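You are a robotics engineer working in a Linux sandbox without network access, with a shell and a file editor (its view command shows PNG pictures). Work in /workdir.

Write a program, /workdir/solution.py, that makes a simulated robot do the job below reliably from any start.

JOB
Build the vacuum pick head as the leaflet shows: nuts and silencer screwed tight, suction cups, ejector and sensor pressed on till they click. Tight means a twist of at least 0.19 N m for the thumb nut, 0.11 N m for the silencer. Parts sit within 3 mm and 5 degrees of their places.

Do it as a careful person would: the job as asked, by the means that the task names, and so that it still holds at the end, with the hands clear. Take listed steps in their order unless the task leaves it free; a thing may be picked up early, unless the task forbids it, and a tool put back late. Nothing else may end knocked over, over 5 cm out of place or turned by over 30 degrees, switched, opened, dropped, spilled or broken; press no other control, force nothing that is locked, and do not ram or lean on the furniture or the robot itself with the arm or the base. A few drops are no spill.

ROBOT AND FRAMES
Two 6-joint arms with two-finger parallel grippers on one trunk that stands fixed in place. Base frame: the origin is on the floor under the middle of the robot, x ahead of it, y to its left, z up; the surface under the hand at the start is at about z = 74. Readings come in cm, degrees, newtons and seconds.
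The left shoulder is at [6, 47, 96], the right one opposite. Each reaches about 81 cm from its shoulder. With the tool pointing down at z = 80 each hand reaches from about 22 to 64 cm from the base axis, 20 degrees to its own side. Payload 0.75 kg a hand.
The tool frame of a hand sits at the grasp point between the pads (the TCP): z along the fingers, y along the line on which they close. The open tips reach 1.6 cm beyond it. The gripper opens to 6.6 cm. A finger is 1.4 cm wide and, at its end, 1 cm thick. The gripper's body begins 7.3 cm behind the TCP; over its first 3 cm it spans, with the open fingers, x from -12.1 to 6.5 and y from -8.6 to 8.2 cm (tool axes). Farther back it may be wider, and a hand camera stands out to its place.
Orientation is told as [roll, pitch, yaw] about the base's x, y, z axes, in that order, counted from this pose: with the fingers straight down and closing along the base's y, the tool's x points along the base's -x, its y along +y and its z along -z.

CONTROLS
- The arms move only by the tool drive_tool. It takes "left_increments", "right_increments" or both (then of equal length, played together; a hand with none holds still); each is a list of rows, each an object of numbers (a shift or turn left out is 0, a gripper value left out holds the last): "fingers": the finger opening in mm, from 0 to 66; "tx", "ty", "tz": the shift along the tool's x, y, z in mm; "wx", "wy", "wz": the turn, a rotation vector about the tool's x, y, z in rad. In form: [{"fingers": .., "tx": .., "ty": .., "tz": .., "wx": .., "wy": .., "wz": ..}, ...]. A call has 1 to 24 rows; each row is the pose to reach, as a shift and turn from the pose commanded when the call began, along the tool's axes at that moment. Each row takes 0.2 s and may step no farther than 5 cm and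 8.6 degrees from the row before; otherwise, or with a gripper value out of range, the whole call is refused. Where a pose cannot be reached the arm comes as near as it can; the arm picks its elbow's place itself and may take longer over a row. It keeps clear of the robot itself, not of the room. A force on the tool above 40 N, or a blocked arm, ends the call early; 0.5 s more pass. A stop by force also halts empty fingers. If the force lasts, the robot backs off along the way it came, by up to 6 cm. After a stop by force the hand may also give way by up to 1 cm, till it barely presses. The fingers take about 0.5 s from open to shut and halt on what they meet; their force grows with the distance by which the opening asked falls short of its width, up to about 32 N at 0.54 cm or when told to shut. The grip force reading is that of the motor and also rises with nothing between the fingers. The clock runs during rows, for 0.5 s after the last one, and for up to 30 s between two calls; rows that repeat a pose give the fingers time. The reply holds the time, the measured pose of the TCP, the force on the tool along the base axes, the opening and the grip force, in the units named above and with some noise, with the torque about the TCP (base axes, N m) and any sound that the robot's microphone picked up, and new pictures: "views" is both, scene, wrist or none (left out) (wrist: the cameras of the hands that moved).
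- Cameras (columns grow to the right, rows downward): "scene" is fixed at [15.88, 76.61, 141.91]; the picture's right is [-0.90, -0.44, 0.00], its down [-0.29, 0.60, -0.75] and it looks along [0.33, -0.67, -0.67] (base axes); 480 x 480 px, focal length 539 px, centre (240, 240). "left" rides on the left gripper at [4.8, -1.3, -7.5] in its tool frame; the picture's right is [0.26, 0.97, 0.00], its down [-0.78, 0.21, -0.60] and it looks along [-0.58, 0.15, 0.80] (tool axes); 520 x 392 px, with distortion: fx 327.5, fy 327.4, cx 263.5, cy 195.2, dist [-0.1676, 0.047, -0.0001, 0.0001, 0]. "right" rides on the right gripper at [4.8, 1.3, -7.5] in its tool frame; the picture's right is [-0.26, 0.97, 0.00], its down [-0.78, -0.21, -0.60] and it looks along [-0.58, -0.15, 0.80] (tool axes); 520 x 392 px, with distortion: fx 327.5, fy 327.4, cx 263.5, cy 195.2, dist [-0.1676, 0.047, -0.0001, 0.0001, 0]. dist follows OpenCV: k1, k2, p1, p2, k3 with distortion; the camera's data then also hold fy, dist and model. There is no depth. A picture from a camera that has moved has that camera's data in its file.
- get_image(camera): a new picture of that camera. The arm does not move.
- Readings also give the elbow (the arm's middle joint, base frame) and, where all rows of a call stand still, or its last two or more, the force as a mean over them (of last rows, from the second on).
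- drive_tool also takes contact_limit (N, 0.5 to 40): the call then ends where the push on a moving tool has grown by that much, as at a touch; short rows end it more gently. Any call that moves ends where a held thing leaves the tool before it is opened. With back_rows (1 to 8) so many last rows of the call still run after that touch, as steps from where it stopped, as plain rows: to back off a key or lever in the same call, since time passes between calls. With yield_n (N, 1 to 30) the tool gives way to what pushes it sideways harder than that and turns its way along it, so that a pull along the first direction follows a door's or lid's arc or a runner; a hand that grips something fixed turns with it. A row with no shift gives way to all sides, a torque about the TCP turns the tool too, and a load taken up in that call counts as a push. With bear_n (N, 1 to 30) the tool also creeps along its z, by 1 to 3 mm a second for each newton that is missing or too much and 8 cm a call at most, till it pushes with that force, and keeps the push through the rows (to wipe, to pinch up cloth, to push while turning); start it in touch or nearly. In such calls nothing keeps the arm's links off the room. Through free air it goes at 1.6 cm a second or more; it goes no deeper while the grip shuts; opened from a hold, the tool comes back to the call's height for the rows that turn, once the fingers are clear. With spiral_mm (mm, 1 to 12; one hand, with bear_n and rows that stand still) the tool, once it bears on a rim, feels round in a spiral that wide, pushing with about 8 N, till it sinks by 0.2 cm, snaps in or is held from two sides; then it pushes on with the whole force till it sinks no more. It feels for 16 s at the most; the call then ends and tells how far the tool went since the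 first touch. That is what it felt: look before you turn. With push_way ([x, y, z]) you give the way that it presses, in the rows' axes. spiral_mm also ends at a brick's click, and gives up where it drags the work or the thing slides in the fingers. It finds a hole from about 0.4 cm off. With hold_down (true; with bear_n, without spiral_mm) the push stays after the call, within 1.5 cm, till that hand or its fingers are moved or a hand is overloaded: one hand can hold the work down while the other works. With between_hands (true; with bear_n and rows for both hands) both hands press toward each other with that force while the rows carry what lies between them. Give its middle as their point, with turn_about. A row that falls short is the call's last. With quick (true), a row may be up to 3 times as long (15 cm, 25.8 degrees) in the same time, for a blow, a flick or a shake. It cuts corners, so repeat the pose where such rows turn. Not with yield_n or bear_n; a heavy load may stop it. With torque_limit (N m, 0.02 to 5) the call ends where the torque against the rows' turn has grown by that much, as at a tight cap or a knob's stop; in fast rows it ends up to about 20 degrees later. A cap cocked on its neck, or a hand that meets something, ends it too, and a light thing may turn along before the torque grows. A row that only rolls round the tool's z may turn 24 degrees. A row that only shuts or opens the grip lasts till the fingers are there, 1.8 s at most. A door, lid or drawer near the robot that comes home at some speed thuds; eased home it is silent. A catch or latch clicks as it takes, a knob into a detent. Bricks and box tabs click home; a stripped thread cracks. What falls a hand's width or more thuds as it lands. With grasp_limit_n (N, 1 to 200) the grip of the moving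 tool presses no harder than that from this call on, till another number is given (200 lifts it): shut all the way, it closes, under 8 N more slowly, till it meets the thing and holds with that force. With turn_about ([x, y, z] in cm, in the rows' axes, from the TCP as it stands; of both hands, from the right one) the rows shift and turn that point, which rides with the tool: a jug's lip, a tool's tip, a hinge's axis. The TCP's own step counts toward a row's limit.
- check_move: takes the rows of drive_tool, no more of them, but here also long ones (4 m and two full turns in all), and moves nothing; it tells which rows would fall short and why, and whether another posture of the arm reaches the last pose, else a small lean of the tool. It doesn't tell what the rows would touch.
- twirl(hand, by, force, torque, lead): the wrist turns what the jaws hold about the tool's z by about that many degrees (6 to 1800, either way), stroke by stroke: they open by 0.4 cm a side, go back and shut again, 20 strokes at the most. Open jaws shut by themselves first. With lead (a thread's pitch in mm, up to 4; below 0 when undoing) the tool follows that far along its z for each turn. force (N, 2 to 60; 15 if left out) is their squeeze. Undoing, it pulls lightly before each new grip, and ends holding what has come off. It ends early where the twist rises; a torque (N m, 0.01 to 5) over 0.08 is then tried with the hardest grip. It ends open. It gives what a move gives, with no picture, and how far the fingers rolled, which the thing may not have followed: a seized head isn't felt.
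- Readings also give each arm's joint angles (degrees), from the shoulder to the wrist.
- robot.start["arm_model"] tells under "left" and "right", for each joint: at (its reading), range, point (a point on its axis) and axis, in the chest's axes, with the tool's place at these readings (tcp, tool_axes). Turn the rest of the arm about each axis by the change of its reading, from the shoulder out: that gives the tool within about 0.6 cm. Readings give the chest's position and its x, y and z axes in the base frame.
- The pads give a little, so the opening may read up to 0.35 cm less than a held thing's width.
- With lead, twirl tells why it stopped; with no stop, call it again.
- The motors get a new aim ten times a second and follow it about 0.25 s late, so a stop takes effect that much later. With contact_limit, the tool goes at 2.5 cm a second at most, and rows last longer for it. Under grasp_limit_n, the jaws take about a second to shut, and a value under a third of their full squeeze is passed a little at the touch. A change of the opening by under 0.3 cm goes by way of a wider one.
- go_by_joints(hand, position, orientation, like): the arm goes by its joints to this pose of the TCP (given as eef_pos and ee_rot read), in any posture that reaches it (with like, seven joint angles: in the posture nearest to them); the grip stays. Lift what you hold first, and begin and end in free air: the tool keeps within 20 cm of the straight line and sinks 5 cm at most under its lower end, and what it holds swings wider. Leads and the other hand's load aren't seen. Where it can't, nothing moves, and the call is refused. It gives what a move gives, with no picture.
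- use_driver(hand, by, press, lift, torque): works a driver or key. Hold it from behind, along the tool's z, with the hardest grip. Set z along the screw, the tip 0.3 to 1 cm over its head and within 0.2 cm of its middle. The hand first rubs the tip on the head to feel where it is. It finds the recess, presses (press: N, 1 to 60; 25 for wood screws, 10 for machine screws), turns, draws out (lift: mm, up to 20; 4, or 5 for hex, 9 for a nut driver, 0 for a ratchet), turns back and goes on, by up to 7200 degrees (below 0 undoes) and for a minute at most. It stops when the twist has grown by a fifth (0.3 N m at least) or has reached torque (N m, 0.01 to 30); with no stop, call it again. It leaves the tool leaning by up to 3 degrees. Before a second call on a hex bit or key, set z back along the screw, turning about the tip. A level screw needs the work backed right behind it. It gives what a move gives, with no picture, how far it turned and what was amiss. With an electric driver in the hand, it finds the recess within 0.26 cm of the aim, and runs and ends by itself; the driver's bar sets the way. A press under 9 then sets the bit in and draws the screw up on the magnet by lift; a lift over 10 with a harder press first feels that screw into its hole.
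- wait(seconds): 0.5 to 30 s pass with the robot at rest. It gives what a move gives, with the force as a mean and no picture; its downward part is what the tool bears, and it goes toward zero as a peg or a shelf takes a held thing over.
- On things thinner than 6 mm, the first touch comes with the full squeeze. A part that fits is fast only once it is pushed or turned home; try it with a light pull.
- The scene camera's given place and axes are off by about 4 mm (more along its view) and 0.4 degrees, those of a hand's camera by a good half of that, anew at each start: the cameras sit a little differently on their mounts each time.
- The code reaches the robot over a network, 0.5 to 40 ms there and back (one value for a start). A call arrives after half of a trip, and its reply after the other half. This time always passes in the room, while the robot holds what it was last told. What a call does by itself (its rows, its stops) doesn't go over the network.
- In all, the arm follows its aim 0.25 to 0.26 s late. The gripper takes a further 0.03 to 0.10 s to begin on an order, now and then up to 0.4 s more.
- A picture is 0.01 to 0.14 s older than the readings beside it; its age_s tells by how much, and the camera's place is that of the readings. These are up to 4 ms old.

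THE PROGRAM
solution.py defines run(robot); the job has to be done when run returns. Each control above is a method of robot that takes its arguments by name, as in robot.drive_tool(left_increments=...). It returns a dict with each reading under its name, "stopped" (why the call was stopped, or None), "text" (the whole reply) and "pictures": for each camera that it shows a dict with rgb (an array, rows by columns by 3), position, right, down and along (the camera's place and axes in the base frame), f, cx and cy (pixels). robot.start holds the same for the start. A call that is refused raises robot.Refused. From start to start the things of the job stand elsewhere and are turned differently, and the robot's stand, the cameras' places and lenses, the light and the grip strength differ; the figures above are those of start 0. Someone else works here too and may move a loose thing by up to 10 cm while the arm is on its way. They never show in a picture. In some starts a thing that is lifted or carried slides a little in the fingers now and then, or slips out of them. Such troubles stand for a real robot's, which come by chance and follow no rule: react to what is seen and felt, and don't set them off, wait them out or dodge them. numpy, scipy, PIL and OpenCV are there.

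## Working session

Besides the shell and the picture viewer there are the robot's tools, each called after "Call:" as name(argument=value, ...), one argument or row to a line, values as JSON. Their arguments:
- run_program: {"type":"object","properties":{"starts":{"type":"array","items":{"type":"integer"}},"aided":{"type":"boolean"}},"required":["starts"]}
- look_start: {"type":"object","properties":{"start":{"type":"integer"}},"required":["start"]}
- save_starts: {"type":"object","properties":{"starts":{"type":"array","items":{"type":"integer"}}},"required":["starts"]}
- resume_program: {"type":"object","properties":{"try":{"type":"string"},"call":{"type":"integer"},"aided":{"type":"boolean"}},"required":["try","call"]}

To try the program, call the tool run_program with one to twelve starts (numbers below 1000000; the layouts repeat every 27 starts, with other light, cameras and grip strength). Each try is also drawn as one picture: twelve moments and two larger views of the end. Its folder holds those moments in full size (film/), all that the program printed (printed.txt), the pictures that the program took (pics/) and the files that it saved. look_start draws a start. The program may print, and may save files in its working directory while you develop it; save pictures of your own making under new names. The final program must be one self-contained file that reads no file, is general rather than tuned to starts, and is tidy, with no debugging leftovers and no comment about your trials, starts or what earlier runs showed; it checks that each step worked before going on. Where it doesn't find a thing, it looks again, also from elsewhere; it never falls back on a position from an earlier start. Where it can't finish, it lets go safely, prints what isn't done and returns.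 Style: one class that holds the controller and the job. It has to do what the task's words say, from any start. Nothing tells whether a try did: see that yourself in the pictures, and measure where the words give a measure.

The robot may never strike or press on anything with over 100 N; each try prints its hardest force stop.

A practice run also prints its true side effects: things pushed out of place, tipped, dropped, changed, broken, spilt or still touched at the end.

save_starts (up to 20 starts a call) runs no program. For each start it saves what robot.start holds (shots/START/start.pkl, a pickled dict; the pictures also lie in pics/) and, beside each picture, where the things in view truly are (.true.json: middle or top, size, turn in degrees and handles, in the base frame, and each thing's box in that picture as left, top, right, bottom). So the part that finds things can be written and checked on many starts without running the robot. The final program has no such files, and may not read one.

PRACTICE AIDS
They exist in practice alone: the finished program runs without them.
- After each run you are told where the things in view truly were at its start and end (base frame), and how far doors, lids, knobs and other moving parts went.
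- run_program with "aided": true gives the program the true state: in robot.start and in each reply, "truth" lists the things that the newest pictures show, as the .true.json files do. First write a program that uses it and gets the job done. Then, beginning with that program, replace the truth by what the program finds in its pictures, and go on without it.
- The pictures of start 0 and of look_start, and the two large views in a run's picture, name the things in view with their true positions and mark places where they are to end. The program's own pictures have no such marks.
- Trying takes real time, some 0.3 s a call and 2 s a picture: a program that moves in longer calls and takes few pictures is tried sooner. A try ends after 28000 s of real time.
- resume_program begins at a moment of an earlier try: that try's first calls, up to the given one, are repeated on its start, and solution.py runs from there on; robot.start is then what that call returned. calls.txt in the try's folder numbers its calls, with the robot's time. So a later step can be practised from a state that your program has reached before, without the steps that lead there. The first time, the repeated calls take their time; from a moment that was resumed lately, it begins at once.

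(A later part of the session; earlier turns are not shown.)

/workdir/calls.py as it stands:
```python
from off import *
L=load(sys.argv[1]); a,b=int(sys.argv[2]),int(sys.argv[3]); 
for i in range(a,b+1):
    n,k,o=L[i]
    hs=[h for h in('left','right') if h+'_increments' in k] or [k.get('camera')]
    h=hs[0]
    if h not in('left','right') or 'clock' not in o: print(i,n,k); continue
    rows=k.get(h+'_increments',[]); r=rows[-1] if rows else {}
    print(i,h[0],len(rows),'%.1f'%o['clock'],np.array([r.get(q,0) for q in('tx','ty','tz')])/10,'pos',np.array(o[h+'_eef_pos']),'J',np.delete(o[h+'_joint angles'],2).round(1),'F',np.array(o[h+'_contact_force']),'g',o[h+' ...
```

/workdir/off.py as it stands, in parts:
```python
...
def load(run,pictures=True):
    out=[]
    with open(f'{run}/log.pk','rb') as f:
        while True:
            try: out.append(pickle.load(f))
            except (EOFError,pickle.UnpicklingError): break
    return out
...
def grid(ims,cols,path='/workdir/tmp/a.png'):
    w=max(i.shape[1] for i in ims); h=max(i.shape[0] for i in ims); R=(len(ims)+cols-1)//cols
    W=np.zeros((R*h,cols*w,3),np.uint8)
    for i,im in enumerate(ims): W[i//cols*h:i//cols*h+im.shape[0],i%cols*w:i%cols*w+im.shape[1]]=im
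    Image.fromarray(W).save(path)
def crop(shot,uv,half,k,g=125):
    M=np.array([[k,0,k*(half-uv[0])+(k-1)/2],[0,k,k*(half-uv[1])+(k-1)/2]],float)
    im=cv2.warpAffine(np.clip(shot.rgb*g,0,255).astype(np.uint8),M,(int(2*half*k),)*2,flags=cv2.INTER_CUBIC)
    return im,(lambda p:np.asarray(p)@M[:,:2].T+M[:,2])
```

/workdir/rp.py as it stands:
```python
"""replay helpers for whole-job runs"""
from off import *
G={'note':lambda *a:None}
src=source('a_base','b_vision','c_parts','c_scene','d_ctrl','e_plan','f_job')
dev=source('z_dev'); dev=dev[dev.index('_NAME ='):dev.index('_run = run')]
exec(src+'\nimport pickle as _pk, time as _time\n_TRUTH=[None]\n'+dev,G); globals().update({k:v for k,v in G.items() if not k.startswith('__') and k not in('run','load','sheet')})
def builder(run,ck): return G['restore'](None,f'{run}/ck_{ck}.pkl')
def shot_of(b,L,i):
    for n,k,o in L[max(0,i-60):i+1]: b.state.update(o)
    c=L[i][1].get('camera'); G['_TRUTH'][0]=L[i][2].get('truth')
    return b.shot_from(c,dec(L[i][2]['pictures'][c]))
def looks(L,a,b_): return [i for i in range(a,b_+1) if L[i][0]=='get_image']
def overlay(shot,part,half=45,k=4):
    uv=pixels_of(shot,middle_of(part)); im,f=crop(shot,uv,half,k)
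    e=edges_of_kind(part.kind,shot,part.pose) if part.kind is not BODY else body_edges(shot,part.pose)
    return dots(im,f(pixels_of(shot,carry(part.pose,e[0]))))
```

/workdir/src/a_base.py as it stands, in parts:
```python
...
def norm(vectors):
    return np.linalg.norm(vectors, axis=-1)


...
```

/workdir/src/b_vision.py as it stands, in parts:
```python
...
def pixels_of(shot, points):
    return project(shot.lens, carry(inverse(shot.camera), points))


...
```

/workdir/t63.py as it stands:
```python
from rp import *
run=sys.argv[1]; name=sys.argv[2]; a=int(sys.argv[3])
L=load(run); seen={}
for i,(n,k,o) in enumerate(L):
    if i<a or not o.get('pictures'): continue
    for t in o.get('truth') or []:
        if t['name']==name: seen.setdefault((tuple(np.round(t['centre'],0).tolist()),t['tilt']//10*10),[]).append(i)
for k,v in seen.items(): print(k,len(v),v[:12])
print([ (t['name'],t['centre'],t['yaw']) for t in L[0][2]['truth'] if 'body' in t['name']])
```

```bash
cd /workdir && cat t64.py; cat src/z_dev.py | head -90
```

```text
from rp import *
run=sys.argv[1]; L=load(run); b=builder(run,sys.argv[2]); ims=[]
for i in map(int,sys.argv[3:]):
    while L[i][0]!='get_image': i-=1
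    s=shot_of(b,L,i); im=view(s); cv2.putText(im,str(i),(5,20),0,.6,(255,0,0),2); ims.append(im)
    t=G['_true']('ejector',(0,0,0)); print(i,carry(inverse(b.body),b.tool(s.hand)[:3,3]),t and (carry(inverse(b.body),t['centre']),t['tilt'],t['yaw']-bearing(b.body[:3,0])/DEG))
grid(ims,min(len(ims),3))


# ============================================================================ development only
import pickle as _pk, time as _time, os as _os, traceback as _tb
cv2.setNumThreads(1)
_N = [0]; _TRUTH = [None]
_TXT = open("notes.txt", "w")
np.set_printoptions(linewidth=300, suppress=True, precision=2)
def note(*a):
    print(f"[{_N[0]}]", *(round(float(x), 2) if isinstance(x, (float, np.floating)) else x for x in a), file=_TXT, flush=True)
class _Recorder:
    def __init__(s, robot):
        s._r = robot; s.start = robot.start; s.Refused = robot.Refused; s.keep("start", {}, robot.start)
    def keep(s, n, k, o):
        o = dict(o)
        if o.get("truth") is not None and o.get("pictures"): _TRUTH[0] = o["truth"]
        if o.get("pictures"):
            o["pictures"] = {c: {**p, "rgb": cv2.imencode(".png", p["rgb"], [cv2.IMWRITE_PNG_COMPRESSION, 1])[1]} for c, p in o["pictures"].items()}
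        with open("log.pk", "ab") as f: _pk.dump((n, k, o), f)
    def __getattr__(s, n):
        def f(**k):
            o = getattr(s._r, n)(**k); _N[0] += 1; s.keep(n, k, o)
            if o.get("stopped") and "torque grew" not in o["stopped"]: note("STOP", n, o["stopped"][:150])
            if "out of reach" in o["text"]: note("REACH", [l[-90:] for l in o["text"].splitlines() if "out of reach" in l])
            h = [l for l in o["text"].splitlines() if "heard" in l and "snap" not in l]
            if h: note("SOUND", h)
            return o
        return f
_NAME = {'stem': 'brass stem', 'cup': 'suction cup', 'nut': 'thumb nut', 'ejector': 'ejector cartridge', 'sensor': 'vacuum sensor', 'strip': 'retaining strip', 'body': 'pick head body', 'leaflet': 'pick head leaflet'}
def _true(name, p):
    return min([t for t in _TRUTH[0] or [] if t["name"] == _NAME.get(name, name)], key=lambda t: norm(np.subtract(t["centre"], p)), default=None)
def report(b, things=None):
    out = []
    for t in (b.fixtures + b.loose if things is None else things):
        m = middle_of(t); tilt = angle_between(t.pose[:3, 2], UP) / DEG
        out.append("%s(%.0f,%.0f,%.1f%s m%.2f)" % (t.kind.name[:3], m[0], m[1], t.pose[2, 3] - TABLE, " t%.0f" % tilt if tilt > 2 else "", t.merit))
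    return " ".join(out)
def describe(part, move):
    T = grasps_of(part.kind)[0][move.grasp, move.spin]; W = part.pose @ T
    return "%s cost %.1f lean %.0f/%.0f grip %s -> %s" % (move.hand, move.cost, np.degrees(np.arccos(-T[2, 2])), np.degrees(np.arccos(np.clip(-W[2, 2], -1, 1))), T[:3, 3], "seat" if move.rest is None else "%s %.1f" % (move.rest[:3, 3], move.rest[2, 2]))
def truth_in_tool(b, hand, part):
    pose = b.tool(hand) @ part.pose if isinstance(part, Load) else part.pose
    m = middle_of(Thing(part.kind, pose)); t = _true(part.kind.name, m)
    return "" if t is None else "true-est %s tilt %s/%.0f" % (t["centre"] - m, t["tilt"], angle_between(pose[:3, 2], UP) / DEG)
_BIAS = [np.zeros(3)]
def mark_bias(b, seat):
    """true minus estimated place of the load's foot, relative to the seat, at the last picture"""
    _BIAS[0] = np.zeros(3) * np.nan
    pose = b.tool(b.load.hand) @ b.load.pose; m = middle_of(Thing(seat.kind, pose))
    t = _true(seat.kind.name, m); B = _true("body", (0, 0, 0))
    if t is None or B is None: return
    true_seat = (flat_pose(*B["centre"][:2], B["yaw"] * DEG) @ seat.pose)[:3, 3]
    _BIAS[0] = (t["centre"] - m) - (true_seat - (b.body @ seat.pose)[:3, 3])
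def true_miss(b, seat):
    return "TRUE %s" % ((b.tool(b.load.hand) @ b.load.pose)[:3, 3] - (b.body @ seat.pose)[:3, 3] + _BIAS[0] - seat.travel * UP)
def truth_on_body(b, part, fresh=False):
    if not fresh: return ""
    t = _true(part.kind.name, middle_of(part)); B = _true("body", (0, 0, 0))
    if t is None or B is None: return ""
    return "true %s tilt %s yaw %.0f" % (carry(inverse(flat_pose(*B["centre"][:2], B["yaw"] * DEG)), t["centre"]), t["tilt"], (t["yaw"] - B["yaw"]) % 360)
_KINDS = {k: v for k, v in globals().items() if isinstance(v, Kind)}
def _plain(x):
    if isinstance(x, Kind): return {"__kind": [k for k, v in _KINDS.items() if v is x][0]}
    if isinstance(x, Seat): return {"__seat": SEATS.index(x)}
    if hasattr(x, "__dataclass_fields__"): return {"__cls": type(x).__name__, **{k: _plain(v) for k, v in x.__dict__.items()}}
    if type(x) is dict: return {k: _plain(v) for k, v in x.items() if k not in ("pictures",)}
    if type(x) in (list, tuple): return type(x)(_plain(v) for v in x)
    return x
def _rich(x):
    if type(x) is dict:
        if "__kind" in x: return _KINDS[x["__kind"]]
        if "__seat" in x: return SEATS[x["__seat"]]
        d = {k: _rich(v) for k, v in x.items() if k != "__cls"}
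        if "__cls" in x:
            o = object.__new__(globals()[x["__cls"]]); o.__dict__.update(d); return o
        return d
    if type(x) in (list, tuple): return type(x)(_rich(v) for v in x)
    return x
def checkpoint(b, name):
    _pk.dump(_plain({k: v for k, v in b.__dict__.items() if k != "robot"}), open(f"ck_{name}.pkl", "wb")); note("CK", name, "clock", b.state["clock"], "cpu %.0f" % _time.process_time())
def restore(robot, path):
    b = object.__new__(PickHeadBuilder); b.__dict__.update(_rich(_pk.load(open(path, "rb")))); b.robot = robot
    return b
_run = run
def run(robot):
    t = _time.time()
    try: _run(_Recorder(robot))
    except Exception:
        note(_tb.format_exc()); print(_tb.format_exc()[-400:])
    note("real %.0f s, cpu %.0f s" % (_time.time() - t, _time.process_time()))
```

```bash
cd /workdir && python3 t63.py runs/035_start141 "thumb nut" 445; python3 t63.py runs/035_start152 "thumb nut" 429; ls runs/035_start141; cat src/c_parts.py | sed -n '1,200p'
```

```text
((41.0, 7.0, 78.0), 0) 159 [449, 451, 453, 455, 457, 459, 462, 464, 466, 468, 470, 472]
((41.0, -5.0, 76.0), 90) 15 [449, 451, 453, 455, 457, 459, 462, 464, 466, 468, 470, 472]
((38.0, -19.0, 76.0), 90) 144 [497, 499, 501, 503, 505, 507, 510, 512, 514, 516, 518, 520]
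[('pick head body', [40.3, -6.0, 76.4], -110.0)]
((37.0, 9.0, 78.0), 0) 136 [433, 435, 437, 439, 441, 443, 446, 448, 450, 452, 454, 456]
((40.0, -4.0, 76.0), 90) 13 [433, 435, 437, 439, 441, 443, 446, 448, 450, 452, 454, 456]
((39.0, 16.0, 75.0), 90) 30 [475, 477, 479, 481, 483, 485, 488, 490, 492, 494, 496, 498]
((39.0, 14.0, 75.0), 90) 32 [549, 554, 556, 558, 560, 562, 564, 567, 569, 571, 573, 575]
((38.0, 14.0, 75.0), 90) 61 [644, 646, 648, 650, 652, 654, 657, 659, 661, 663, 665, 667]
[('pick head body', [39.7, -3.7, 76.4], -90.0)]
calls.txt
ck_0.pkl
ck_1.pkl
ck_2.pkl
ck_3.pkl
ck_4.pkl
ck_5.pkl
ck_cal.pkl
film
film.png
log.pk
notes.txt
pics
printed.txt
solution.py


# ---------------------------------------------------------------------------- shapes

PINCHES = ((0.0, 0.5), (0.0, 0.9), (0.0, 1.25))


@dataclass(frozen=True, eq=False)
class Solid:
    """A box, or a cylinder about its z."""
    pose: np.ndarray
    half: np.ndarray
    is_round: bool = False


@dataclass(frozen=True, eq=False)
class Kind:
    """A sort of thing. Its frame lies at the middle of its underside, z up as it is mounted.

    solids are the room it takes. Its outline is that of a profile of (radius, z) corners turned
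    about z, or of boxes, and shows the tint above the height plug. Marks are edges on its top,
    underside and side. A grip is (x, y, z, turn about z, width), and a pinch the (x, z) of the
    tool that is brought to it. symmetry is the number of turns about z that leave it the same,
    and lying holds the tilts at which it rests on its side, in degrees.
    """
    name: str
    solids: tuple
    profile: tuple = ()
    boxes: tuple = ()
    tint: tuple = (0.0, 0.0, 0.0)
    plug: float = 0.0
    top_marks: tuple = ()
    under_marks: tuple = ()
    side_marks: tuple = ()
    grips: tuple = ()
    pinches: tuple = PINCHES
    symmetry: int = 24
    most_lean: float = 180.0
    lying: tuple = (90,)


@dataclass(eq=False)
class Thing:
    kind: Kind
    pose: np.ndarray
    merit: float = 1.0


@dataclass(frozen=True, eq=False)
class Seat:
    """A part's place on the body, and how far above that it meets the mouth of its seat.

    It has entered once it has sunk by depth, if it has a narrow mouth to find. It is made fast by
    a push of up to click newtons, or else by so many turns and a twist.
    """
    kind: Kind
    pose: np.ndarray
    travel: float
    depth: float = 0.35
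    click: float = 0.0
    twist: float = 0.0
    turns: float = 0.0


def block(low, high):
    return Solid(shift(*np.add(low, high) / 2), np.subtract(high, low) / 2)


def post(x, y, radius, top):
    return Solid(shift(x, y, top / 2), np.array([radius, radius, top / 2]), True)


def turned(name, profile, grip, width, **more):
    radius, height = np.max(profile, 0)
    return Kind(name, (post(0, 0, radius, height),), profile, grips=((0, 0, grip, 0, width),),
                **more)


def hole(x, y, z, radius, count=20):
    return circle_edge((x, y, z), radius, -BRIGHTER, count)


def rim(z, radius):
    return circle_edge((0, 0, z), radius, ANY_STEP)


PLATE = ((-14.5, -5.65, 0.0), (14.5, 5.65, 0.6))
BAR = ((-14.0, -4.6, 0.6), (14.0, -1.0, 2.6))
BLOCK = ((-7.5, 1.6, 0.6), (7.5, 5.0, 2.45))
CHANNEL = ((-8.5, -1.0, 0.6), (8.5, 1.6, 2.45))
BAR_Y, BLOCK_Y, WASHER_TOP, STUD_TOP = -2.8, 3.3, 2.93, 4.8
PORT_XS, STUD_XS = (-7.5, -2.5, 2.5, 7.5), (-12.4, 12.4)
EJECTOR_X, SENSOR_X = -5.5, 5.5
HOUSING = ((-1.35, -1.05, 0.97), (1.35, 1.05, 3.26))
STRIP_BOX = ((-13.7, -1.4, 0.0), (13.7, 1.4, 0.8))
STEM_TRAY = ((-9.8, -5.5, 0.0), (9.8, 5.5, 0.6))
FITTING_TRAY = ((-8.5, -5.5, 0.0), (8.5, 5.5, 0.6))
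REST_BOXES = (((-4.4, -2.0, 0.0), (4.4, 2.0, 0.3)), ((-5.6, -2.8, 0.0), (-4.4, 2.8, 1.2)),
              ((4.4, -2.8, 0.0), (5.6, 2.8, 1.2)))

BODY = Kind("body", (block(*PLATE), block(*BAR), block(*BLOCK),
                     *(post(x, BAR_Y, 0.35, STUD_TOP) for x in STUD_XS)),
            boxes=(PLATE, BAR, BLOCK), symmetry=1, most_lean=45, lying=(),
            grips=tuple((x, BAR_Y, 1.8, face, 3.6) for x in range(-10, 11, 5) for face in (0, 180)))
BODY_BUT_BAR = replace(BODY, solids=BODY.solids[:1] + BODY.solids[2:])
BODY_BUT_STUDS = replace(BODY, solids=BODY.solids[:3])
STUD = turned("stud", ((0.3, 0), (0.3, 4.65), (0.2, STUD_TOP)), 0, 0)
STEM = turned("stem", ((0.55, 0), (0.55, 1.2), (0.95, 1.2), (0.95, 1.45), (0.6, 1.45), (0.6, 4.35),
                       (0.46, 4.6), (0.28, 4.6), (0.28, 5.05), (0.17, 5.2)), 3.2, 1.2,
              tint=(0.55, 0.25, -0.8), pinches=PINCHES + ((0.45, 1.25),), lying=(97,),
              most_lean=105)
CUP = turned("cup", ((0.78, 0), (0.78, 0.65), (1.12, 0.97), (0.88, 1.24), (1.19, 1.85),
                     (1.19, 1.9)), 1.4, 2.3, tint=(-0.65, 0.75, -0.1),
             under_marks=(hole(0, 0, 0, 0.3), rim(0, 0.75)), lying=(88, 70))
NUT = turned("nut", ((0.68, 0), (0.68, 0.43), (1.27, 0.43), (1.27, 1.5)), 0.95, 2.5,
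             top_marks=(hole(0, 0, 1.5, 0.32, 30),),
             under_marks=(hole(0, 0, 0, 0.37, 30), rim(0, 0.68)), lying=(90, 40))
SILENCER = turned("silencer", ((0.45, 0), (0.45, 0.7), (1.08, 0.7), (1.08, 1.2), (1.25, 1.25),
                               (1.25, 4.25), (1.05, 4.5)), 3.0, 2.5, plug=1.2,
                  top_marks=(rim(4.5, 1.05),), under_marks=(rim(0, 0.45), rim(0.7, 1.08)),
                  side_marks=(circle_edge((0, 0, 1.22), 1.22, (0.7, 0.55, 0.35), 60),))
EJECTOR = turned("ejector", ((0.45, 0), (0.55, 0.25), (0.55, 1.35), (0.95, 1.35), (0.94, 3.0),
                             (0.8, 3.2)), 2.4, 1.9, tint=(0.8, -0.25, -0.55), plug=1.35,
                 under_marks=(hole(0, 0, 0, 0.45),))
SENSOR = Kind("sensor", (block((-1.4, -1.1, 0), (1.4, 1.1, 3.3)),),
              boxes=(HOUSING, ((-0.58, -0.39, 0), (0.58, 0.39, 0.97))), tint=(0.5, 0.3, -0.8),
              plug=0.97, top_marks=tuple(rectangle_edges((-1.05, -0.78), (1.05, 0.78), 3.3,
                                                         -BRIGHTER, 0.15)),
              grips=((0, 0, 2.3, 0, 2.2), (0, 0, 2.3, 90, 2.8)), symmetry=2)
STRIP = Kind("strip", (block(*STRIP_BOX),), boxes=(STRIP_BOX,),
             top_marks=tuple(hole(x, 0, 0.8, 0.7 if x in PORT_XS else 0.37, 16)
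                             for x in PORT_XS + STUD_XS),
             grips=tuple((x, 0, 0.5, 0, 2.8) for x in (0, -2, 2, -4.5, 4.5)), symmetry=2,
             most_lean=45, lying=())
STEM_STAND = Kind("stem stand", (block(*STEM_TRAY), *(post(x, 3, 1.05, 1.9) for x in PORT_XS),
                                 *(post(x, -3, 0.3, 1.4) for x in PORT_XS)),
                  boxes=(STEM_TRAY,), tint=-BRIGHTER,
                  top_marks=tuple(hole(x, 3, 1.9, 0.62) for x in PORT_XS))
FITTING_STAND = Kind("fitting stand", (block(*FITTING_TRAY), post(-5.7, 3, 1.05, 2.1),
                                       post(0, 3, 0.95, 1.6), block((4.4, 1.9, 0), (7, 4.1, 1.7)),
                                       *(post(x, -3, 0.3, 1.4) for x in (-2.9, 2.9))),
                     boxes=(FITTING_TRAY,), tint=-BRIGHTER,
                     top_marks=(hole(-5.7, 3, 2.1, 0.65), hole(0, 3, 1.5, 0.5),
                                hole(5.7, 3, 1.6, 0.6)))
STRIP_REST = Kind("strip rest", tuple(block(*box) for box in REST_BOXES), boxes=REST_BOXES,
                  tint=-BRIGHTER)
STANDS = (STEM_STAND, FITTING_STAND, STRIP_REST)
BOARD = turn(-28 * DEG) @ shift(0, 4, 15)
LEAFLET = Kind("leaflet", (Solid(BOARD, np.array([21.3, 4.0, 15.3])),))
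TRAYS = (STEM_STAND, FITTING_STAND)
PEDESTAL = Thing(Kind("pedestal", (block((-20, -36, -10), (18, 36, 11.5)),)), shift(z=TABLE))
CLEARING = Kind("clearing", (post(0, 0, 16, 5),))
# All the room that parts and leaflet may take, kept clear till the table has been looked over.
UNSEEN = Kind("unseen", (block((-50, -70, 0), (30, 70, 9)),
                         Solid(BOARD, np.array([70, 4.0, 15.3]))))

SEATS = (*(Seat(STEM, shift(x, BAR_Y, 1.4), 1.2) for x in PORT_XS),
         Seat(STRIP, shift(0, BAR_Y, WASHER_TOP), 3.67, 0.0),
         *(Seat(NUT, shift(x, BAR_Y, 3.73), 1.07, 0.26, twist=0.19, turns=6) for x in STUD_XS),
         Seat(SILENCER, shift(0, BLOCK_Y, 1.75), 0.7, 0.22, twist=0.11, turns=3),
         Seat(EJECTOR, shift(EJECTOR_X, BLOCK_Y, 1.1), 1.35, click=21),
         Seat(SENSOR, shift(SENSOR_X, BLOCK_Y, 1.55), 0.9, 0.3, click=21),
         *(Seat(CUP, shift(x, BAR_Y, 6.05), 0.55, 0.25, click=12) for x in PORT_XS))


def corners_of(solid):
    count = 12 if solid.is_round else 4
    angles = (np.arange(count) + 0.5) * 2 * np.pi / count
    ring = np.c_[np.cos(angles), np.sin(angles)] / np.cos(np.pi / count)
    return carry(solid.pose, np.array([(x, y, z) for x, y in ring for z in (-1, 1)]) * solid.half)


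def merit_of(thing):
    return thing.merit


def middle_of(thing):
    return (thing.pose @ thing.kind.solids[0].pose)[:3, 3]


def points_of(thing):
    """Points along the edges of a thing's main solid."""
    corners = carry(thing.pose, corners_of(thing.kind.solids[0]))
    count = 96 // len(corners) - 3
    return np.linspace(corners, np.roll(corners, 2, 0), count, endpoint=False).reshape(-1, 3)


def distance_to(solid, local):
    """How far points, given in a solid's own axes, lie outside it."""
    if solid.is_round:
        beyond = np.c_[norm(local[:, :2]), np.abs(local[:, 2])] - solid.half[1:]
    else:
        beyond = np.abs(local) - solid.half
    return norm(np.maximum(beyond, 0)) + np.minimum(beyond.max(-1), 0)


def room_at(things, points, most=8.0):
    """How far each point is from the nearest of the things, as far as most."""
    flat = np.reshape(points, (-1, 3))
    room = np.full(len(flat), most)
```

```bash
cd /workdir && cat > t71.py <<'EOF'
# crops round a true part in given calls
from rp import *
run=sys.argv[1]; L=load(run); b=builder(run,sys.argv[2]); name=sys.argv[3]; near=np.array(eval(sys.argv[4])); ims=[]
for i in map(int,sys.argv[5:]):
    while L[i][0]!='get_image': i-=1
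    s=shot_of(b,L,i); t=G['_true'](name,near)
    if t is None or norm(t['centre']-near)>6: continue
    uv=pixels_of(s,np.array(t['centre']))
    if not (0<uv[0]<520 and 0<uv[1]<392): continue
    im,f=crop(s,uv,50,3); cv2.putText(im,str(i),(5,20),0,.6,(255,0,0),2); ims.append(im)
    print(i,t['centre'],t['tilt'],t['yaw'],norm(s.camera[:3,3]-t['centre']).round(0))
grid(ims,min(len(ims),5))
EOF
python3 t71.py runs/035_start152 5 nut "(39,15,75)" 503 501 505 541 543 545 549 629 631 633 638 670 672 705 707
```

```text
503 [38.6, 15.7, 75.2] 90 -86.0 22.0
501 [38.6, 15.7, 75.2] 90 -86.0 21.0
505 [38.6, 15.7, 75.2] 90 -86.0 14.0
541 [38.6, 15.7, 75.2] 90 -86.0 19.0
543 [38.6, 15.7, 75.2] 90 -86.0 20.0
545 [38.6, 15.7, 75.2] 90 -86.0 15.0
549 [38.7, 14.2, 75.2] 90 93.0 10.0
629 [38.7, 14.2, 75.2] 90 89.0 19.0
631 [38.7, 14.2, 75.2] 90 89.0 19.0
633 [38.7, 14.2, 75.2] 90 89.0 14.0
638 [38.7, 14.2, 75.2] 90 89.0 9.0
670 [38.5, 14.3, 75.2] 90 86.0 19.0
672 [38.5, 14.3, 75.2] 90 86.0 23.0
705 [38.5, 14.3, 75.2] 90 86.0 19.0
707 [38.5, 14.3, 75.2] 90 86.0 19.0
```

View /workdir/tmp/a.png

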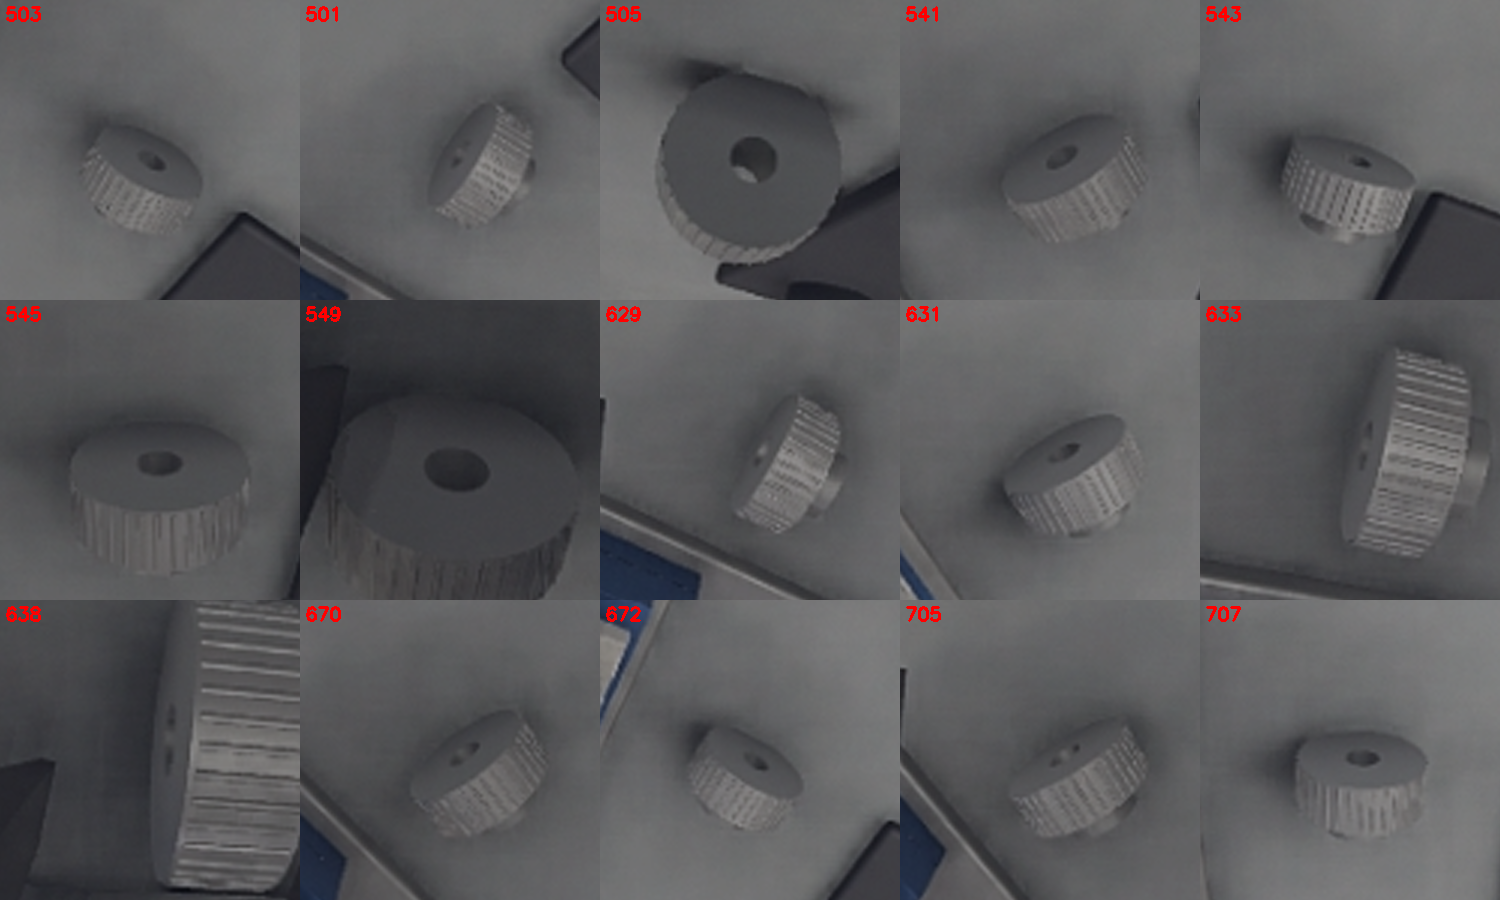

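```bash
cd /workdir && python3 calls.py runs/035_start152 503 511 | cut -c1-260; python3 calls.py runs/035_start152 707 712 | cut -c1-260; cat src/a_base.py | sed -n '60,176p'
```

```text
503 get_image {'camera': 'left'}
504 l 10 865.3 [-1.97  4.02  7.2 ] pos [34.74 16.78 79.71] J [ 68.7  32.8 119.9 -82.2  53.1 149.7] F [ 2.  -2.3  2. ] g 3.76  
505 get_image {'camera': 'left'}
506 l 3 866.5 [ 0.08 -0.51  3.04] pos [36.77 17.08 77.63] J [ 65.2  36.5 117.6 -85.1  50.7 149.9] F [-3.   4.3  2.8] g 3.76  
507 l 5 868.0 [-0.04 -0.14  2.08] pos [38.6  17.33 76.4 ] J [ 62.4  39.1 115.9 -88.7  49.3 151. ] F [-3.2  4.8  4. ] g 3.76  
508 l 1 869.0 [ 0.25 -0.07  0.13] pos [38.58 17.02 76.07] J [ 62.3  39.4 115.5 -88.6  48.3 151.9] F [-4.   2.8  3. ] g 3.76  
509 l 1 869.7 [-0.99 -0.15 -0.88] pos [38.68 17.17 76.31] J [ 62.4  39.4 115.5 -88.7  49.4 151.9] F [ 4.5 -4.2 -4.8] g 3.76  
510 l 1 870.4 [-1.15  0.06 -1.15] pos [38.31 17.34 77.75] J [ 64.6  39.4 115.8 -88.7  55.4 151. ] F [ 1.5 -3.4 -4.6] g 3.76  
511 l 2 871.4 [0.91 0.35 0.51] pos [38.27 17.37 77.84] J [ 64.7  39.4 115.8 -88.6  55.8 151. ] F [-0.6 -0.5  1.5] g 3.76  
707 get_image {'camera': 'left'}
708 l 13 1327.5 [-0.91  3.4   5.91] pos [34.94 15.75 79.44] J [ 68.   32.2 122.1 -90.5  49.1 150.9] F [ 1.1 -1.   3.1] g 3.8  
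709 get_image {'camera': 'left'}
710 l 3 1328.7 [-0.24 -0.33  2.96] pos [37.05 15.98 77.55] J [ 64.1  35.5 120.4 -95.7  46.3 153. ] F [-2.5  5.7  3.4] g 3.8  
711 l 4 1330.0 [-0.01 -0.09  2.  ] pos [38.49 16.24 76.37] J [ 61.8  38.  118.9 -99.   45.5 154.4] F [-3.2  4.   4.1] g 3.8  
712 l 1 1330.8 [-0.05  0.33 -0.29] pos [38.49 16.28 76.34] J [ 61.7  38.1 118.9 -98.8  45.5 154. ] F [-0.5  0.8  1.6] g 3.8  
def carry_all(poses, points):
    """The points as each of many poses carries them."""
    return points @ np.swapaxes(poses[..., :3, :3], -1, -2) + poses[..., None, :3, 3]


def adjoint(pose):
    """Maps a small motion in the axes of the pose to the same motion in its parent's axes."""
    result = np.zeros((6, 6))
    result[:3, :3] = result[3:, 3:] = pose[:3, :3]
    result[3:, :3] = np.cross(pose[:3, 3], pose[:3, :3].T).T
    return result


def norm(vectors):
    return np.linalg.norm(vectors, axis=-1)


def unit(vectors):
    vectors = np.asarray(vectors, float)
    return vectors / np.maximum(norm(vectors), 1e-12)[..., None]


def excess(values, limit):
    return np.maximum(values - limit, 0)


def bearing(vector):
    return np.arctan2(vector[1], vector[0])


def angle_between(a, b):
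    return np.arccos(np.clip(np.dot(unit(a), unit(b)), -1, 1))


def swing(a, b):
    """The least turn that takes the direction a to the direction b."""
    return turn(*unit(np.cross(a, b)) * angle_between(a, b))


def twisted(pose, angle):
    """The pose turned about the plumb line through its own place."""
    return shift(*pose[:3, 3]) @ turn(z=angle) @ shift(*-pose[:3, 3]) @ pose


def flat_pose(x, y, yaw, z=TABLE):
    return shift(x, y, z) @ turn(z=yaw)


def flat_poses(places):
    """Poses on the table for an array whose last axis holds x, y and yaw."""
    x, y, yaw = np.moveaxis(places, -1, 0)
    poses = np.tile(shift(z=TABLE), (*x.shape, 1, 1))
    poses[..., 0, 0] = poses[..., 1, 1] = np.cos(yaw)
    poses[..., 1, 0], poses[..., 0, 1] = np.sin(yaw), -np.sin(yaw)
    poses[..., 0, 3], poses[..., 1, 3] = x, y
    return poses


def firmness(turns, shifts):
    """The information matrix of a pose known to these standard deviations."""
    return np.diag(1 / np.r_[np.broadcast_to(turns, 3), np.broadcast_to(shifts, 3)] ** 2)


def leaning_tool(x, y, z, yaw=0.0, lean=0.0):
    """A tool pose whose fingers point down, and ahead by the lean."""
    return flat_pose(x, y, yaw, z) @ turn(y=-lean) @ TOOL_DOWN


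# ---------------------------------------------------------------------------- arm kinematics

UPPER_ARM, FOREARM, HAND_LENGTH, ELBOW_BEND = 30.59, 30.0, 19.98, 11.31 * DEG
UPRIGHT_REACH, LEANING_REACH = 58.5, 66.0
FLANGE = turn(y=-np.pi / 2) @ TOOL_DOWN
JOINT_LOW = np.array([-130, -60, 28, -125, 14, -165]) * DEG
JOINT_HIGH = np.array([130, 68.5, 150, 125, 122, 165]) * DEG
JOINT_STIFFNESS = np.array([210, 460, 400, 60, 100, 24]) / DEG
SMALLEST_TRIM = np.array([0.025, 0.08, 0.08, 0.08, 0.08, 0.2]) * DEG
JOINT_SCATTER = np.array([0.2, 0.4, 0.7, 0.3, 0.4, 0.3]) * DEG


def arm_chain(shoulder, joints):
    """The tool's pose, and each joint's small motion per radian as a column, in base axes."""
    base = shift(*shoulder) @ turn(z=joints[0])
    elbow = base @ turn(y=joints[1] + ELBOW_BEND) @ shift(z=UPPER_ARM)
    wrist = elbow @ turn(y=joints[2] - ELBOW_BEND - np.pi / 2) @ shift(FOREARM) @ turn(joints[3])
    hand = wrist @ turn(y=joints[4]) @ turn(joints[5])
    links = ((base, 2), (base, 1), (elbow, 1), (wrist, 0), (wrist, 1), (hand, 0))
    axes = np.array([link[:3, column] for link, column in links])
    points = np.array([link[:3, 3] for link, _ in links])
    return hand @ shift(HAND_LENGTH) @ FLANGE, np.c_[axes, np.cross(points, axes)].T


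def arm_joints(shoulder, tools):
    """The joints, elbow up and wrist bent down, for one or many tool poses; NaN out of reach."""
    x, y, z = np.moveaxis(tools[..., :3, 3] - HAND_LENGTH * tools[..., :3, 2] - shoulder, -1, 0)
    azimuth, radius = np.arctan2(y, x), np.hypot(x, y)
    span = np.hypot(radius, z)
    cosine = (UPPER_ARM ** 2 + span ** 2 - FOREARM ** 2) / (2 * UPPER_ARM * span)
    upper = np.arctan2(z, radius) + np.arccos(np.where(cosine < 1, cosine, np.nan))
    lower = np.arctan2(z - UPPER_ARM * np.sin(upper), radius - UPPER_ARM * np.cos(upper))
    ahead = np.stack([np.cos(azimuth) * np.cos(lower), np.sin(azimuth) * np.cos(lower),
                      np.sin(lower)], -1)
    across = np.stack([-np.sin(azimuth), np.cos(azimuth), 0 * azimuth], -1)
    hand = np.stack([ahead, across, np.cross(ahead, across)], -2) @ tools[..., :3, :3]
    hand = hand @ FLANGE[:3, :3].T
    return np.stack([azimuth, np.pi / 2 - upper - ELBOW_BEND, upper + ELBOW_BEND - lower,
                     np.arctan2(hand[..., 1, 0], -hand[..., 2, 0]),
                     np.arccos(np.clip(hand[..., 0, 0], -1, 1)),
                     np.arctan2(hand[..., 0, 1], hand[..., 0, 2])], -1)


def joint_lead(joints, rising):
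    """How far a joint's command must lead it, against friction and sag, to keep it moving."""
    radius = UPPER_ARM * np.sin(joints[1] + ELBOW_BEND) + FOREARM * np.sin(joints[1] + joints[2])
    return DEG * np.where(rising, [0.12, -0.1, 0.35, 0.12, 0.15, 0.15],
                          [-0.12, -0.1 - 0.048 * radius, -0.35, -0.12, -0.15, -0.15])
```

```bash
cd /workdir && cat src/c_parts.py | sed -n '200,500p'
```

```text
    room = np.full(len(flat), most)
    low, high = flat.min(0, initial=1e3), flat.max(0, initial=-1e3)
    for thing in things:
        for solid in thing.kind.solids:
            pose = thing.pose @ solid.pose
            middle, extent = pose[:3, 3], np.abs(pose[:3, :3]) @ solid.half + most
            if (middle + extent > low).all() and (middle - extent < high).all():
                near = np.flatnonzero(flat[:, 2] < middle[2] + extent[2])
                near = near[(np.abs(flat[near, :2] - middle[:2]) < extent[:2]).all(1)]
                apart = distance_to(solid, carry(inverse(pose), flat[near]))
                room[near] = np.minimum(room[near], apart)
    return room.reshape(np.shape(points)[:-1])


def silhouettes(shot, things):
    mask = np.zeros_like(shot.hidden)
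    for thing in things:
        for solid in thing.kind.solids:
            corners = carry(inverse(shot.camera) @ thing.pose, corners_of(solid))
            if not solid.is_round:
                corners = np.linspace(corners[:, None], corners[None], 7).reshape(-1, 3)
            ahead = corners[corners[:, 2] > 0.5 * norm(corners[:, :2])]
            if len(ahead) > 2:
                paint_hull(mask, project(shot.lens, ahead))
    return mask


def masked(shot, things, margin=1):
    """The shot with these things hidden too."""
    return replace(shot, hidden=shot.hidden | grown(silhouettes(shot, things), margin))


# ---------------------------------------------------------------------------- edges of shapes

def eye_of(shot, pose):
    return (inverse(pose) @ shot.camera)[:3, 3]


def behind_box(eye, points, box):
    """Which points the box hides from the eye."""
    rays = eye - points + 1e-9
    a, b = (np.add(box[0], 0.04) - points) / rays, (np.add(box[1], -0.04) - points) / rays
    leave = np.maximum(a, b).min(1)
    return (np.minimum(a, b).max(1) < leave) & (leave > 0)


@lru_cache
def rings_of(kind):
    return joined([circle_edge((0, 0, z), radius, kind.tint, int(12 + 30 * radius))
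                   for radius, z in kind.profile])


def turned_outline(kind, eye):
    """The outline of a part that is round about its z, as seen from the eye."""
    radii, heights = np.array(kind.profile).T
    edges = [rings_of(kind)]
    for (r0, z0), (r1, z1) in zip(kind.profile, kind.profile[1:]):
        apart = r0 + (r1 - r0) * (eye[2] - z0) / max(z1 - z0, 1e-9)
        if z1 > z0 + 0.2 and abs(apart) < norm(eye[:2]):
            for side in (1, -1):
                spoke = turn(z=bearing(eye) + side * np.arccos(apart / norm(eye[:2])))[:3, 0]
                edges.append(line_edge(r0 * spoke + z0 * UP, r1 * spoke + z1 * UP, kind.tint, 0.15))
    points, tangents, steps = joined(edges)
    sight = unit(eye - points) + 1e-9
    left = unit(np.cross(sight, tangents))
    inward = np.where((left * points)[:, :2].sum(1) < 0, 1, -1)[:, None]
    beside = points - 0.025 * inward * left
    nearest = -(beside * sight)[:, :2].sum(1) / norm(sight[:, :2]) ** 2
    along = np.c_[(heights - beside[:, 2:]) / sight[:, 2:], nearest]
    rays = beside[:, None] + along[..., None] * sight[:, None]
    widths = np.c_[np.tile(radii, (len(rays), 1)), np.interp(rays[:, -1, 2], heights, radii, 0, 0)]
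    return chosen((points, tangents * inward, steps), (norm(rays[..., :2]) > widths).all(1))


def box_outline(box, eye, step):
    """The edges of a box that lie between a face turned to the eye and one turned away."""
    box, edges = np.array(box), []
    spacing = np.clip(np.ptp(box, axis=0).max() / 20, 0.15, 0.5)
    facing = np.array([eye < box[0], eye > box[1]])
    for axis in range(3):
        a, b = (axis + 1) % 3, (axis + 2) % 3
        for i, j in ((0, 0), (0, 1), (1, 0), (1, 1)):
            if facing[i, a] != facing[j, b]:
                ends = box.copy()
                ends[:, a], ends[:, b] = box[i, a], box[j, b]
                inward = np.cross(eye - ends[0], ends[1] - ends[0]) @ (box.mean(0) - ends[0])
                edges.append(line_edge(*ends[::1 if inward > 0 else -1], step, spacing))
    return edges


def edges_of_kind(kind, shot, pose):
    """All that the shot would show of the edges of a thing in this pose."""
    eye = eye_of(shot, pose)
    edges = [turned_outline(kind, eye)] if kind.profile else [hole(0, 0, 0, 0, 0)]
    for box in kind.boxes:
        edges += box_outline(box, eye, kind.tint)
    points, tangents, steps = joined(edges)
    edges = [(points, tangents, steps * (points[:, 2:] >= kind.plug))]
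    for marks, side in ((kind.top_marks, 1), (kind.under_marks, -1)):
        edges += [(points, side * tangents, steps) for points, tangents, steps in marks
                  if side * unit(eye - points[0])[2] > 0.3]
    edges += [chosen(mark, (np.cross(mark[1], UP) * unit(eye - mark[0])).sum(1) > 0.2)
              for mark in kind.side_marks]
    edges = joined(edges)
    for box in kind.boxes:
        edges = chosen(edges, ~behind_box(eye, edges[0], box))
    return edges


@lru_cache
def body_edge_sets():
    """The edges along the top and the foot of bar and block, and those of the holes."""
    tops = (rectangle_edges(*BAR, BAR[1][2], BLUER)
            + rectangle_edges(*BLOCK, BLOCK[1][2], -BRIGHTER))
    feet = (rectangle_edges(*BAR, BAR[0][2], BLUER)
            + rectangle_edges(*BLOCK, BLOCK[0][2], -BRIGHTER))
    holes = [hole(x, BAR_Y, BAR[1][2], 0.63) for x in PORT_XS]
    holes += [circle_edge((x, BAR_Y, WASHER_TOP), 0.8, ANY_STEP) for x in STUD_XS]
    holes += [hole(EJECTOR_X, BLOCK_Y, BLOCK[1][2], 0.65), hole(0, BLOCK_Y, BLOCK[1][2], 0.515)]
    return joined(tops), joined(feet), joined(holes)


def body_edges(shot, pose, details=True):
    """The body's outline in a shot; with details also its inner edges and holes."""
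    eye = eye_of(shot, pose)
    tops, feet, holes = body_edge_sets()
    facing = (np.cross(tops[1], UP) * (eye - tops[0])).sum(1) > 0
    sets = [chosen(tops, ~facing), chosen(feet, facing)]
    if details:
        sets += [holes, chosen((tops[0], tops[1], 0 * tops[2]), facing)]
    edges = joined(sets)
    return chosen(edges, ~behind_box(eye, edges[0], BAR) & ~behind_box(eye, edges[0], BLOCK))


def edges_among(things, kind, shot, pose):
    """The edges of a thing that the things round it do not hide."""
    if kind is BODY_BUT_STUDS:
        edges = joined([body_edges(shot, pose), *rectangle_edges(*PLATE, PLATE[1][2], ANY_STEP, 1)])
    else:
        edges = edges_of_kind(kind, shot, pose)
    edges = chosen(edges, shown(shot, carry(pose, edges[0])))
    points = carry(pose, edges[0])[:, None]
    rays = points + unit(shot.camera[:3, 3] - points) * np.arange(0.2, 9, 0.4)[:, None]
    return chosen(edges, room_at(things, rays, 0.1).min(1, initial=1) > 0.03)


def assembly_edges(seats, shot, pose):
    """The edges that the body shows with these seats filled."""
    pieces = [(BODY_BUT_STUDS, np.eye(4))] + [(STUD, shift(x, BAR_Y)) for x in STUD_XS]
    pieces += [(seat.kind, seat.pose) for seat in seats]
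    things, sets = [Thing(kind, pose @ place) for kind, place in pieces], []
    for thing, (kind, place) in zip(things, pieces):
        others = [other for other in things if other is not thing or kind is BODY_BUT_STUDS]
        points, tangents, steps = edges_among(others, kind, shot, thing.pose)
        sets.append(chosen((carry(place, points), tangents @ place[:3, :3].T, steps),
                           slice(None, None, 2 if kind.profile else 1)))
    return joined(sets)


def about(pose, point, information):
    """Information given in base axes about a point, in the axes of a pose."""
    to_point = adjoint(shift(*-np.asarray(point)) @ pose)
    return to_point.T @ information @ to_point


def fit_thing(shots, kind, guess, prior, reaches, edges_of=edges_of_kind):
    """Fits a thing to the shots; the spin of a round part cannot be seen and is left alone."""
    no_spin = np.diag([0, 0, 1e8 * bool(kind.profile), 0, 0, 0])
    return fit_model(shots, partial(edges_of, kind), guess, prior + no_spin, reaches)


# ---------------------------------------------------------------------------- the gripper

FINGER_OUTLINE = (((1.539, 1.779, -2.0), (0.812, 0.213, 1.627)),
                  ((0.526, -0.007, 1.627), (-0.158, -0.013, 1.62)),
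                  ((-0.158, -0.013, 1.62), (-2.206, 0.559, -4.0)))
FINGER_BLADE = np.array([(0.82, 0, 1.63), (0.82, 0.21, 1.63), (-0.16, 0, 1.63),
                         (-0.16, 0.2, 1.63), (1.95, 2.65, -4.0), (2.2, 0.6, -4.3),
                         (-3.2, 0.8, -6.7), (-3.2, 2.6, -6.7), (1.0, 2.6, -6.7)])
FINGER_KNUCKLE = np.array([(1.65 + 1.15 * np.cos(a), y, -4.9 + 1.15 * np.sin(a))
                           for a in np.arange(12) * np.pi / 6 for y in (0.7, 2.7)]
                          + [(x, y, -7.0) for x in (0.0, 2.2) for y in (0.85, 2.7)])
FINGER_FACES = [ConvexHull(piece).equations for piece in (FINGER_BLADE, FINGER_KNUCKLE)]
# Rows of z, lowest x, highest x and thickness.
FINGER_SECTIONS = np.array([(-7.3, -3.2, 2.4, 2.7), (-5.8, -2.9, 2.8, 2.7), (-4.5, -2.4, 2.8, 2.7),
                            (-3.2, -1.9, 1.9, 2.3), (-2.0, -1.5, 1.6, 1.8), (-1.0, -1.1, 1.35, 1.4),
                            (-0.2, -0.8, 1.2, 1.1), (0.5, -0.55, 1.05, 0.85),
                            (1.1, -0.35, 0.95, 0.65), (1.62, -0.2, 0.85, 0.5)])
# Rows of x, y, z and radius: rail, camera, counterweight and wrist.
PALM_BALLS = np.array([(x, y, -8.7, 1.5) for x in (-1.0, 1.0) for y in np.linspace(-7.2, 7.2, 9)]
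                      + [(5.3, y, -8.3, 1.4) for y in (-1.3, 0.0, 1.3)]
                      + [(x, y, -11.7, 2.3) for x in (-10.0, -7.0, -4.0) for y in (-0.8, 0.8)]
                      + [(-1.0, 0.0, z, 4.3) for z in (-13.0, -17.0, -21.0)])


def on_finger(points, gap, side):
    return np.add(points, (0, gap / 2, 0)) * (1, side, 1)


def finger_edges(shot, _):
    return joined([line_edge(*on_finger(ends, shot.gap, side)[::side], -BRIGHTER, 0.2)
                   for side in (1, -1) for ends in FINGER_OUTLINE])


def finger_mask(lens, shape, mount, gap, margin):
    mask = np.zeros(shape, np.uint8)
    for side in (1, -1):
        for piece in (FINGER_BLADE, FINGER_KNUCKLE):
            corners = carry(inverse(mount), on_finger(piece, gap, side))
            between = np.linspace(corners[:, None], corners[None], 5).reshape(-1, 3)
            paint_hull(mask, project(lens, between))
    return grown(mask, margin)


def edges_past_fingers(kind, shot, pose):
    """The edges of a part between the fingers that these do not hide, all in the tool's axes.

    A stem shows little of its tint there, since brass mirrors the dark fingers.
    """
    points, tangents, steps = edges_of_kind(kind, shot, pose)
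    rays = np.linspace(carry(pose, points), shot.camera[:3, 3], 40)[1:30]
    rays[..., 1] = np.abs(rays[..., 1]) - shot.gap / 2
    inside = [(rays @ faces[:, :3].T + faces[:, 3]).max(-1) < 0.03 for faces in FINGER_FACES]
    return chosen((points, tangents, steps * (kind is not STEM)), ~np.any(inside, (0, 1)))


def finger_points(narrow, wide):
    """Points round the room that the fingers take between these two openings."""
    return np.array([(x, side * y, z) for z, low, high, thick in FINGER_SECTIONS
                     for x in np.linspace(low, high, 2 + int((high - low) / 1.1))
                     for y in (narrow / 2, (narrow + wide) / 4 + thick / 2, wide / 2 + thick)
                     for side in (1, -1)])


def gripper_room(tools, narrow, wide, things, most, load=()):
    """For each tool pose, how far the gripper and its load's points stay off things and table."""
    fingers = np.vstack([finger_points(narrow, wide), np.reshape(load, (-1, 3))])
    fingers, balls = carry_all(tools, fingers), carry_all(tools, PALM_BALLS[:, :3])
    fingers = np.minimum(room_at(things, fingers, most), fingers[..., 2] - TABLE + 0.2)
    balls = np.minimum(room_at(things, balls, most + 5), balls[..., 2] - TABLE)
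    return np.minimum(fingers.min(-1), (balls - PALM_BALLS[:, 3] - 0.5).min(-1))


# ---------------------------------------------------------------------------- grasps

OPENING, LEAST_ROOM = 1.3, 0.18


def spins_of(kind):
    return np.array([turn(z=2 * np.pi * i / kind.symmetry) for i in range(kind.symmetry)])


@lru_cache
def grasps_of(kind):
    """Tool poses in a part's frame, indexed [grasp, spin], with each grasp's width and cost.

    A grasp leans the tool about the line on which the fingers close, and has the part more or
    less deep between them. Spins that leave the part the same leave the grasp the same. At a
    pinch, a part that lies may be taken by its two ends.
    """
    grips = [(flat_pose(x, y, face * DEG, z), width, lean, 0.003 * abs(lean) + 0.02 * x ** 2)
             for x, y, z, face, width in kind.grips
             for lean in np.arange(-kind.most_lean, kind.most_lean + 1, 7.5)]
    if kind.lying:
        endwise = kind.solids[0].pose @ turn(-kind.lying[0] * DEG)
        grips += [(endwise, 2 * kind.solids[0].half[2], lean, 8.0)
                  for lean in (range(-45, 46, 15) if kind.profile else range(0, 180, 10))]
    grasps = [(spins_of(kind) @ grip @ turn(y=-lean * DEG) @ TOOL_DOWN @ shift(-x, 0, -z), width,
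               cost + 0.6 * (x + z)) for grip, width, lean, cost in grips for x, z in kind.pinches]
    return tuple(map(np.array, zip(*grasps)))


def seated(kind, held):
    """A part's pose in the tool's axes, once the flat pads have centred and aligned it."""
    closing = held[1, :3]
    endwise = abs(closing[2]) > 0.7
    across = closing * (np.eye(3)[np.abs(closing).argmax()] if endwise or not kind.profile
                        else (1, 1, 0))
    grip = kind.solids[0].pose[:3, 3] if endwise else kind.grips[0][:3]
    pose = held @ swing(across, closing)
    return shift(*carry(held, grip) * (1, 0, 1) - carry(pose, grip)) @ pose


def upside_down(kind, pose):
    middle = kind.solids[0].pose
    return pose @ middle @ turn(np.pi) @ inverse(middle)


def is_askew(part):
    """Whether this is the strip, with one long edge higher than the other."""
    return part.kind is STRIP and abs(part.pose[2, 1]) > 0.15


def level(part):
    """The pose that a part is grasped by: its own, or for a strip askew that of one lying flat."""
    if is_askew(part):
        return flat_pose(*middle_of(part)[:2], bearing(part.pose[:3, 0]))
    return part.pose
```

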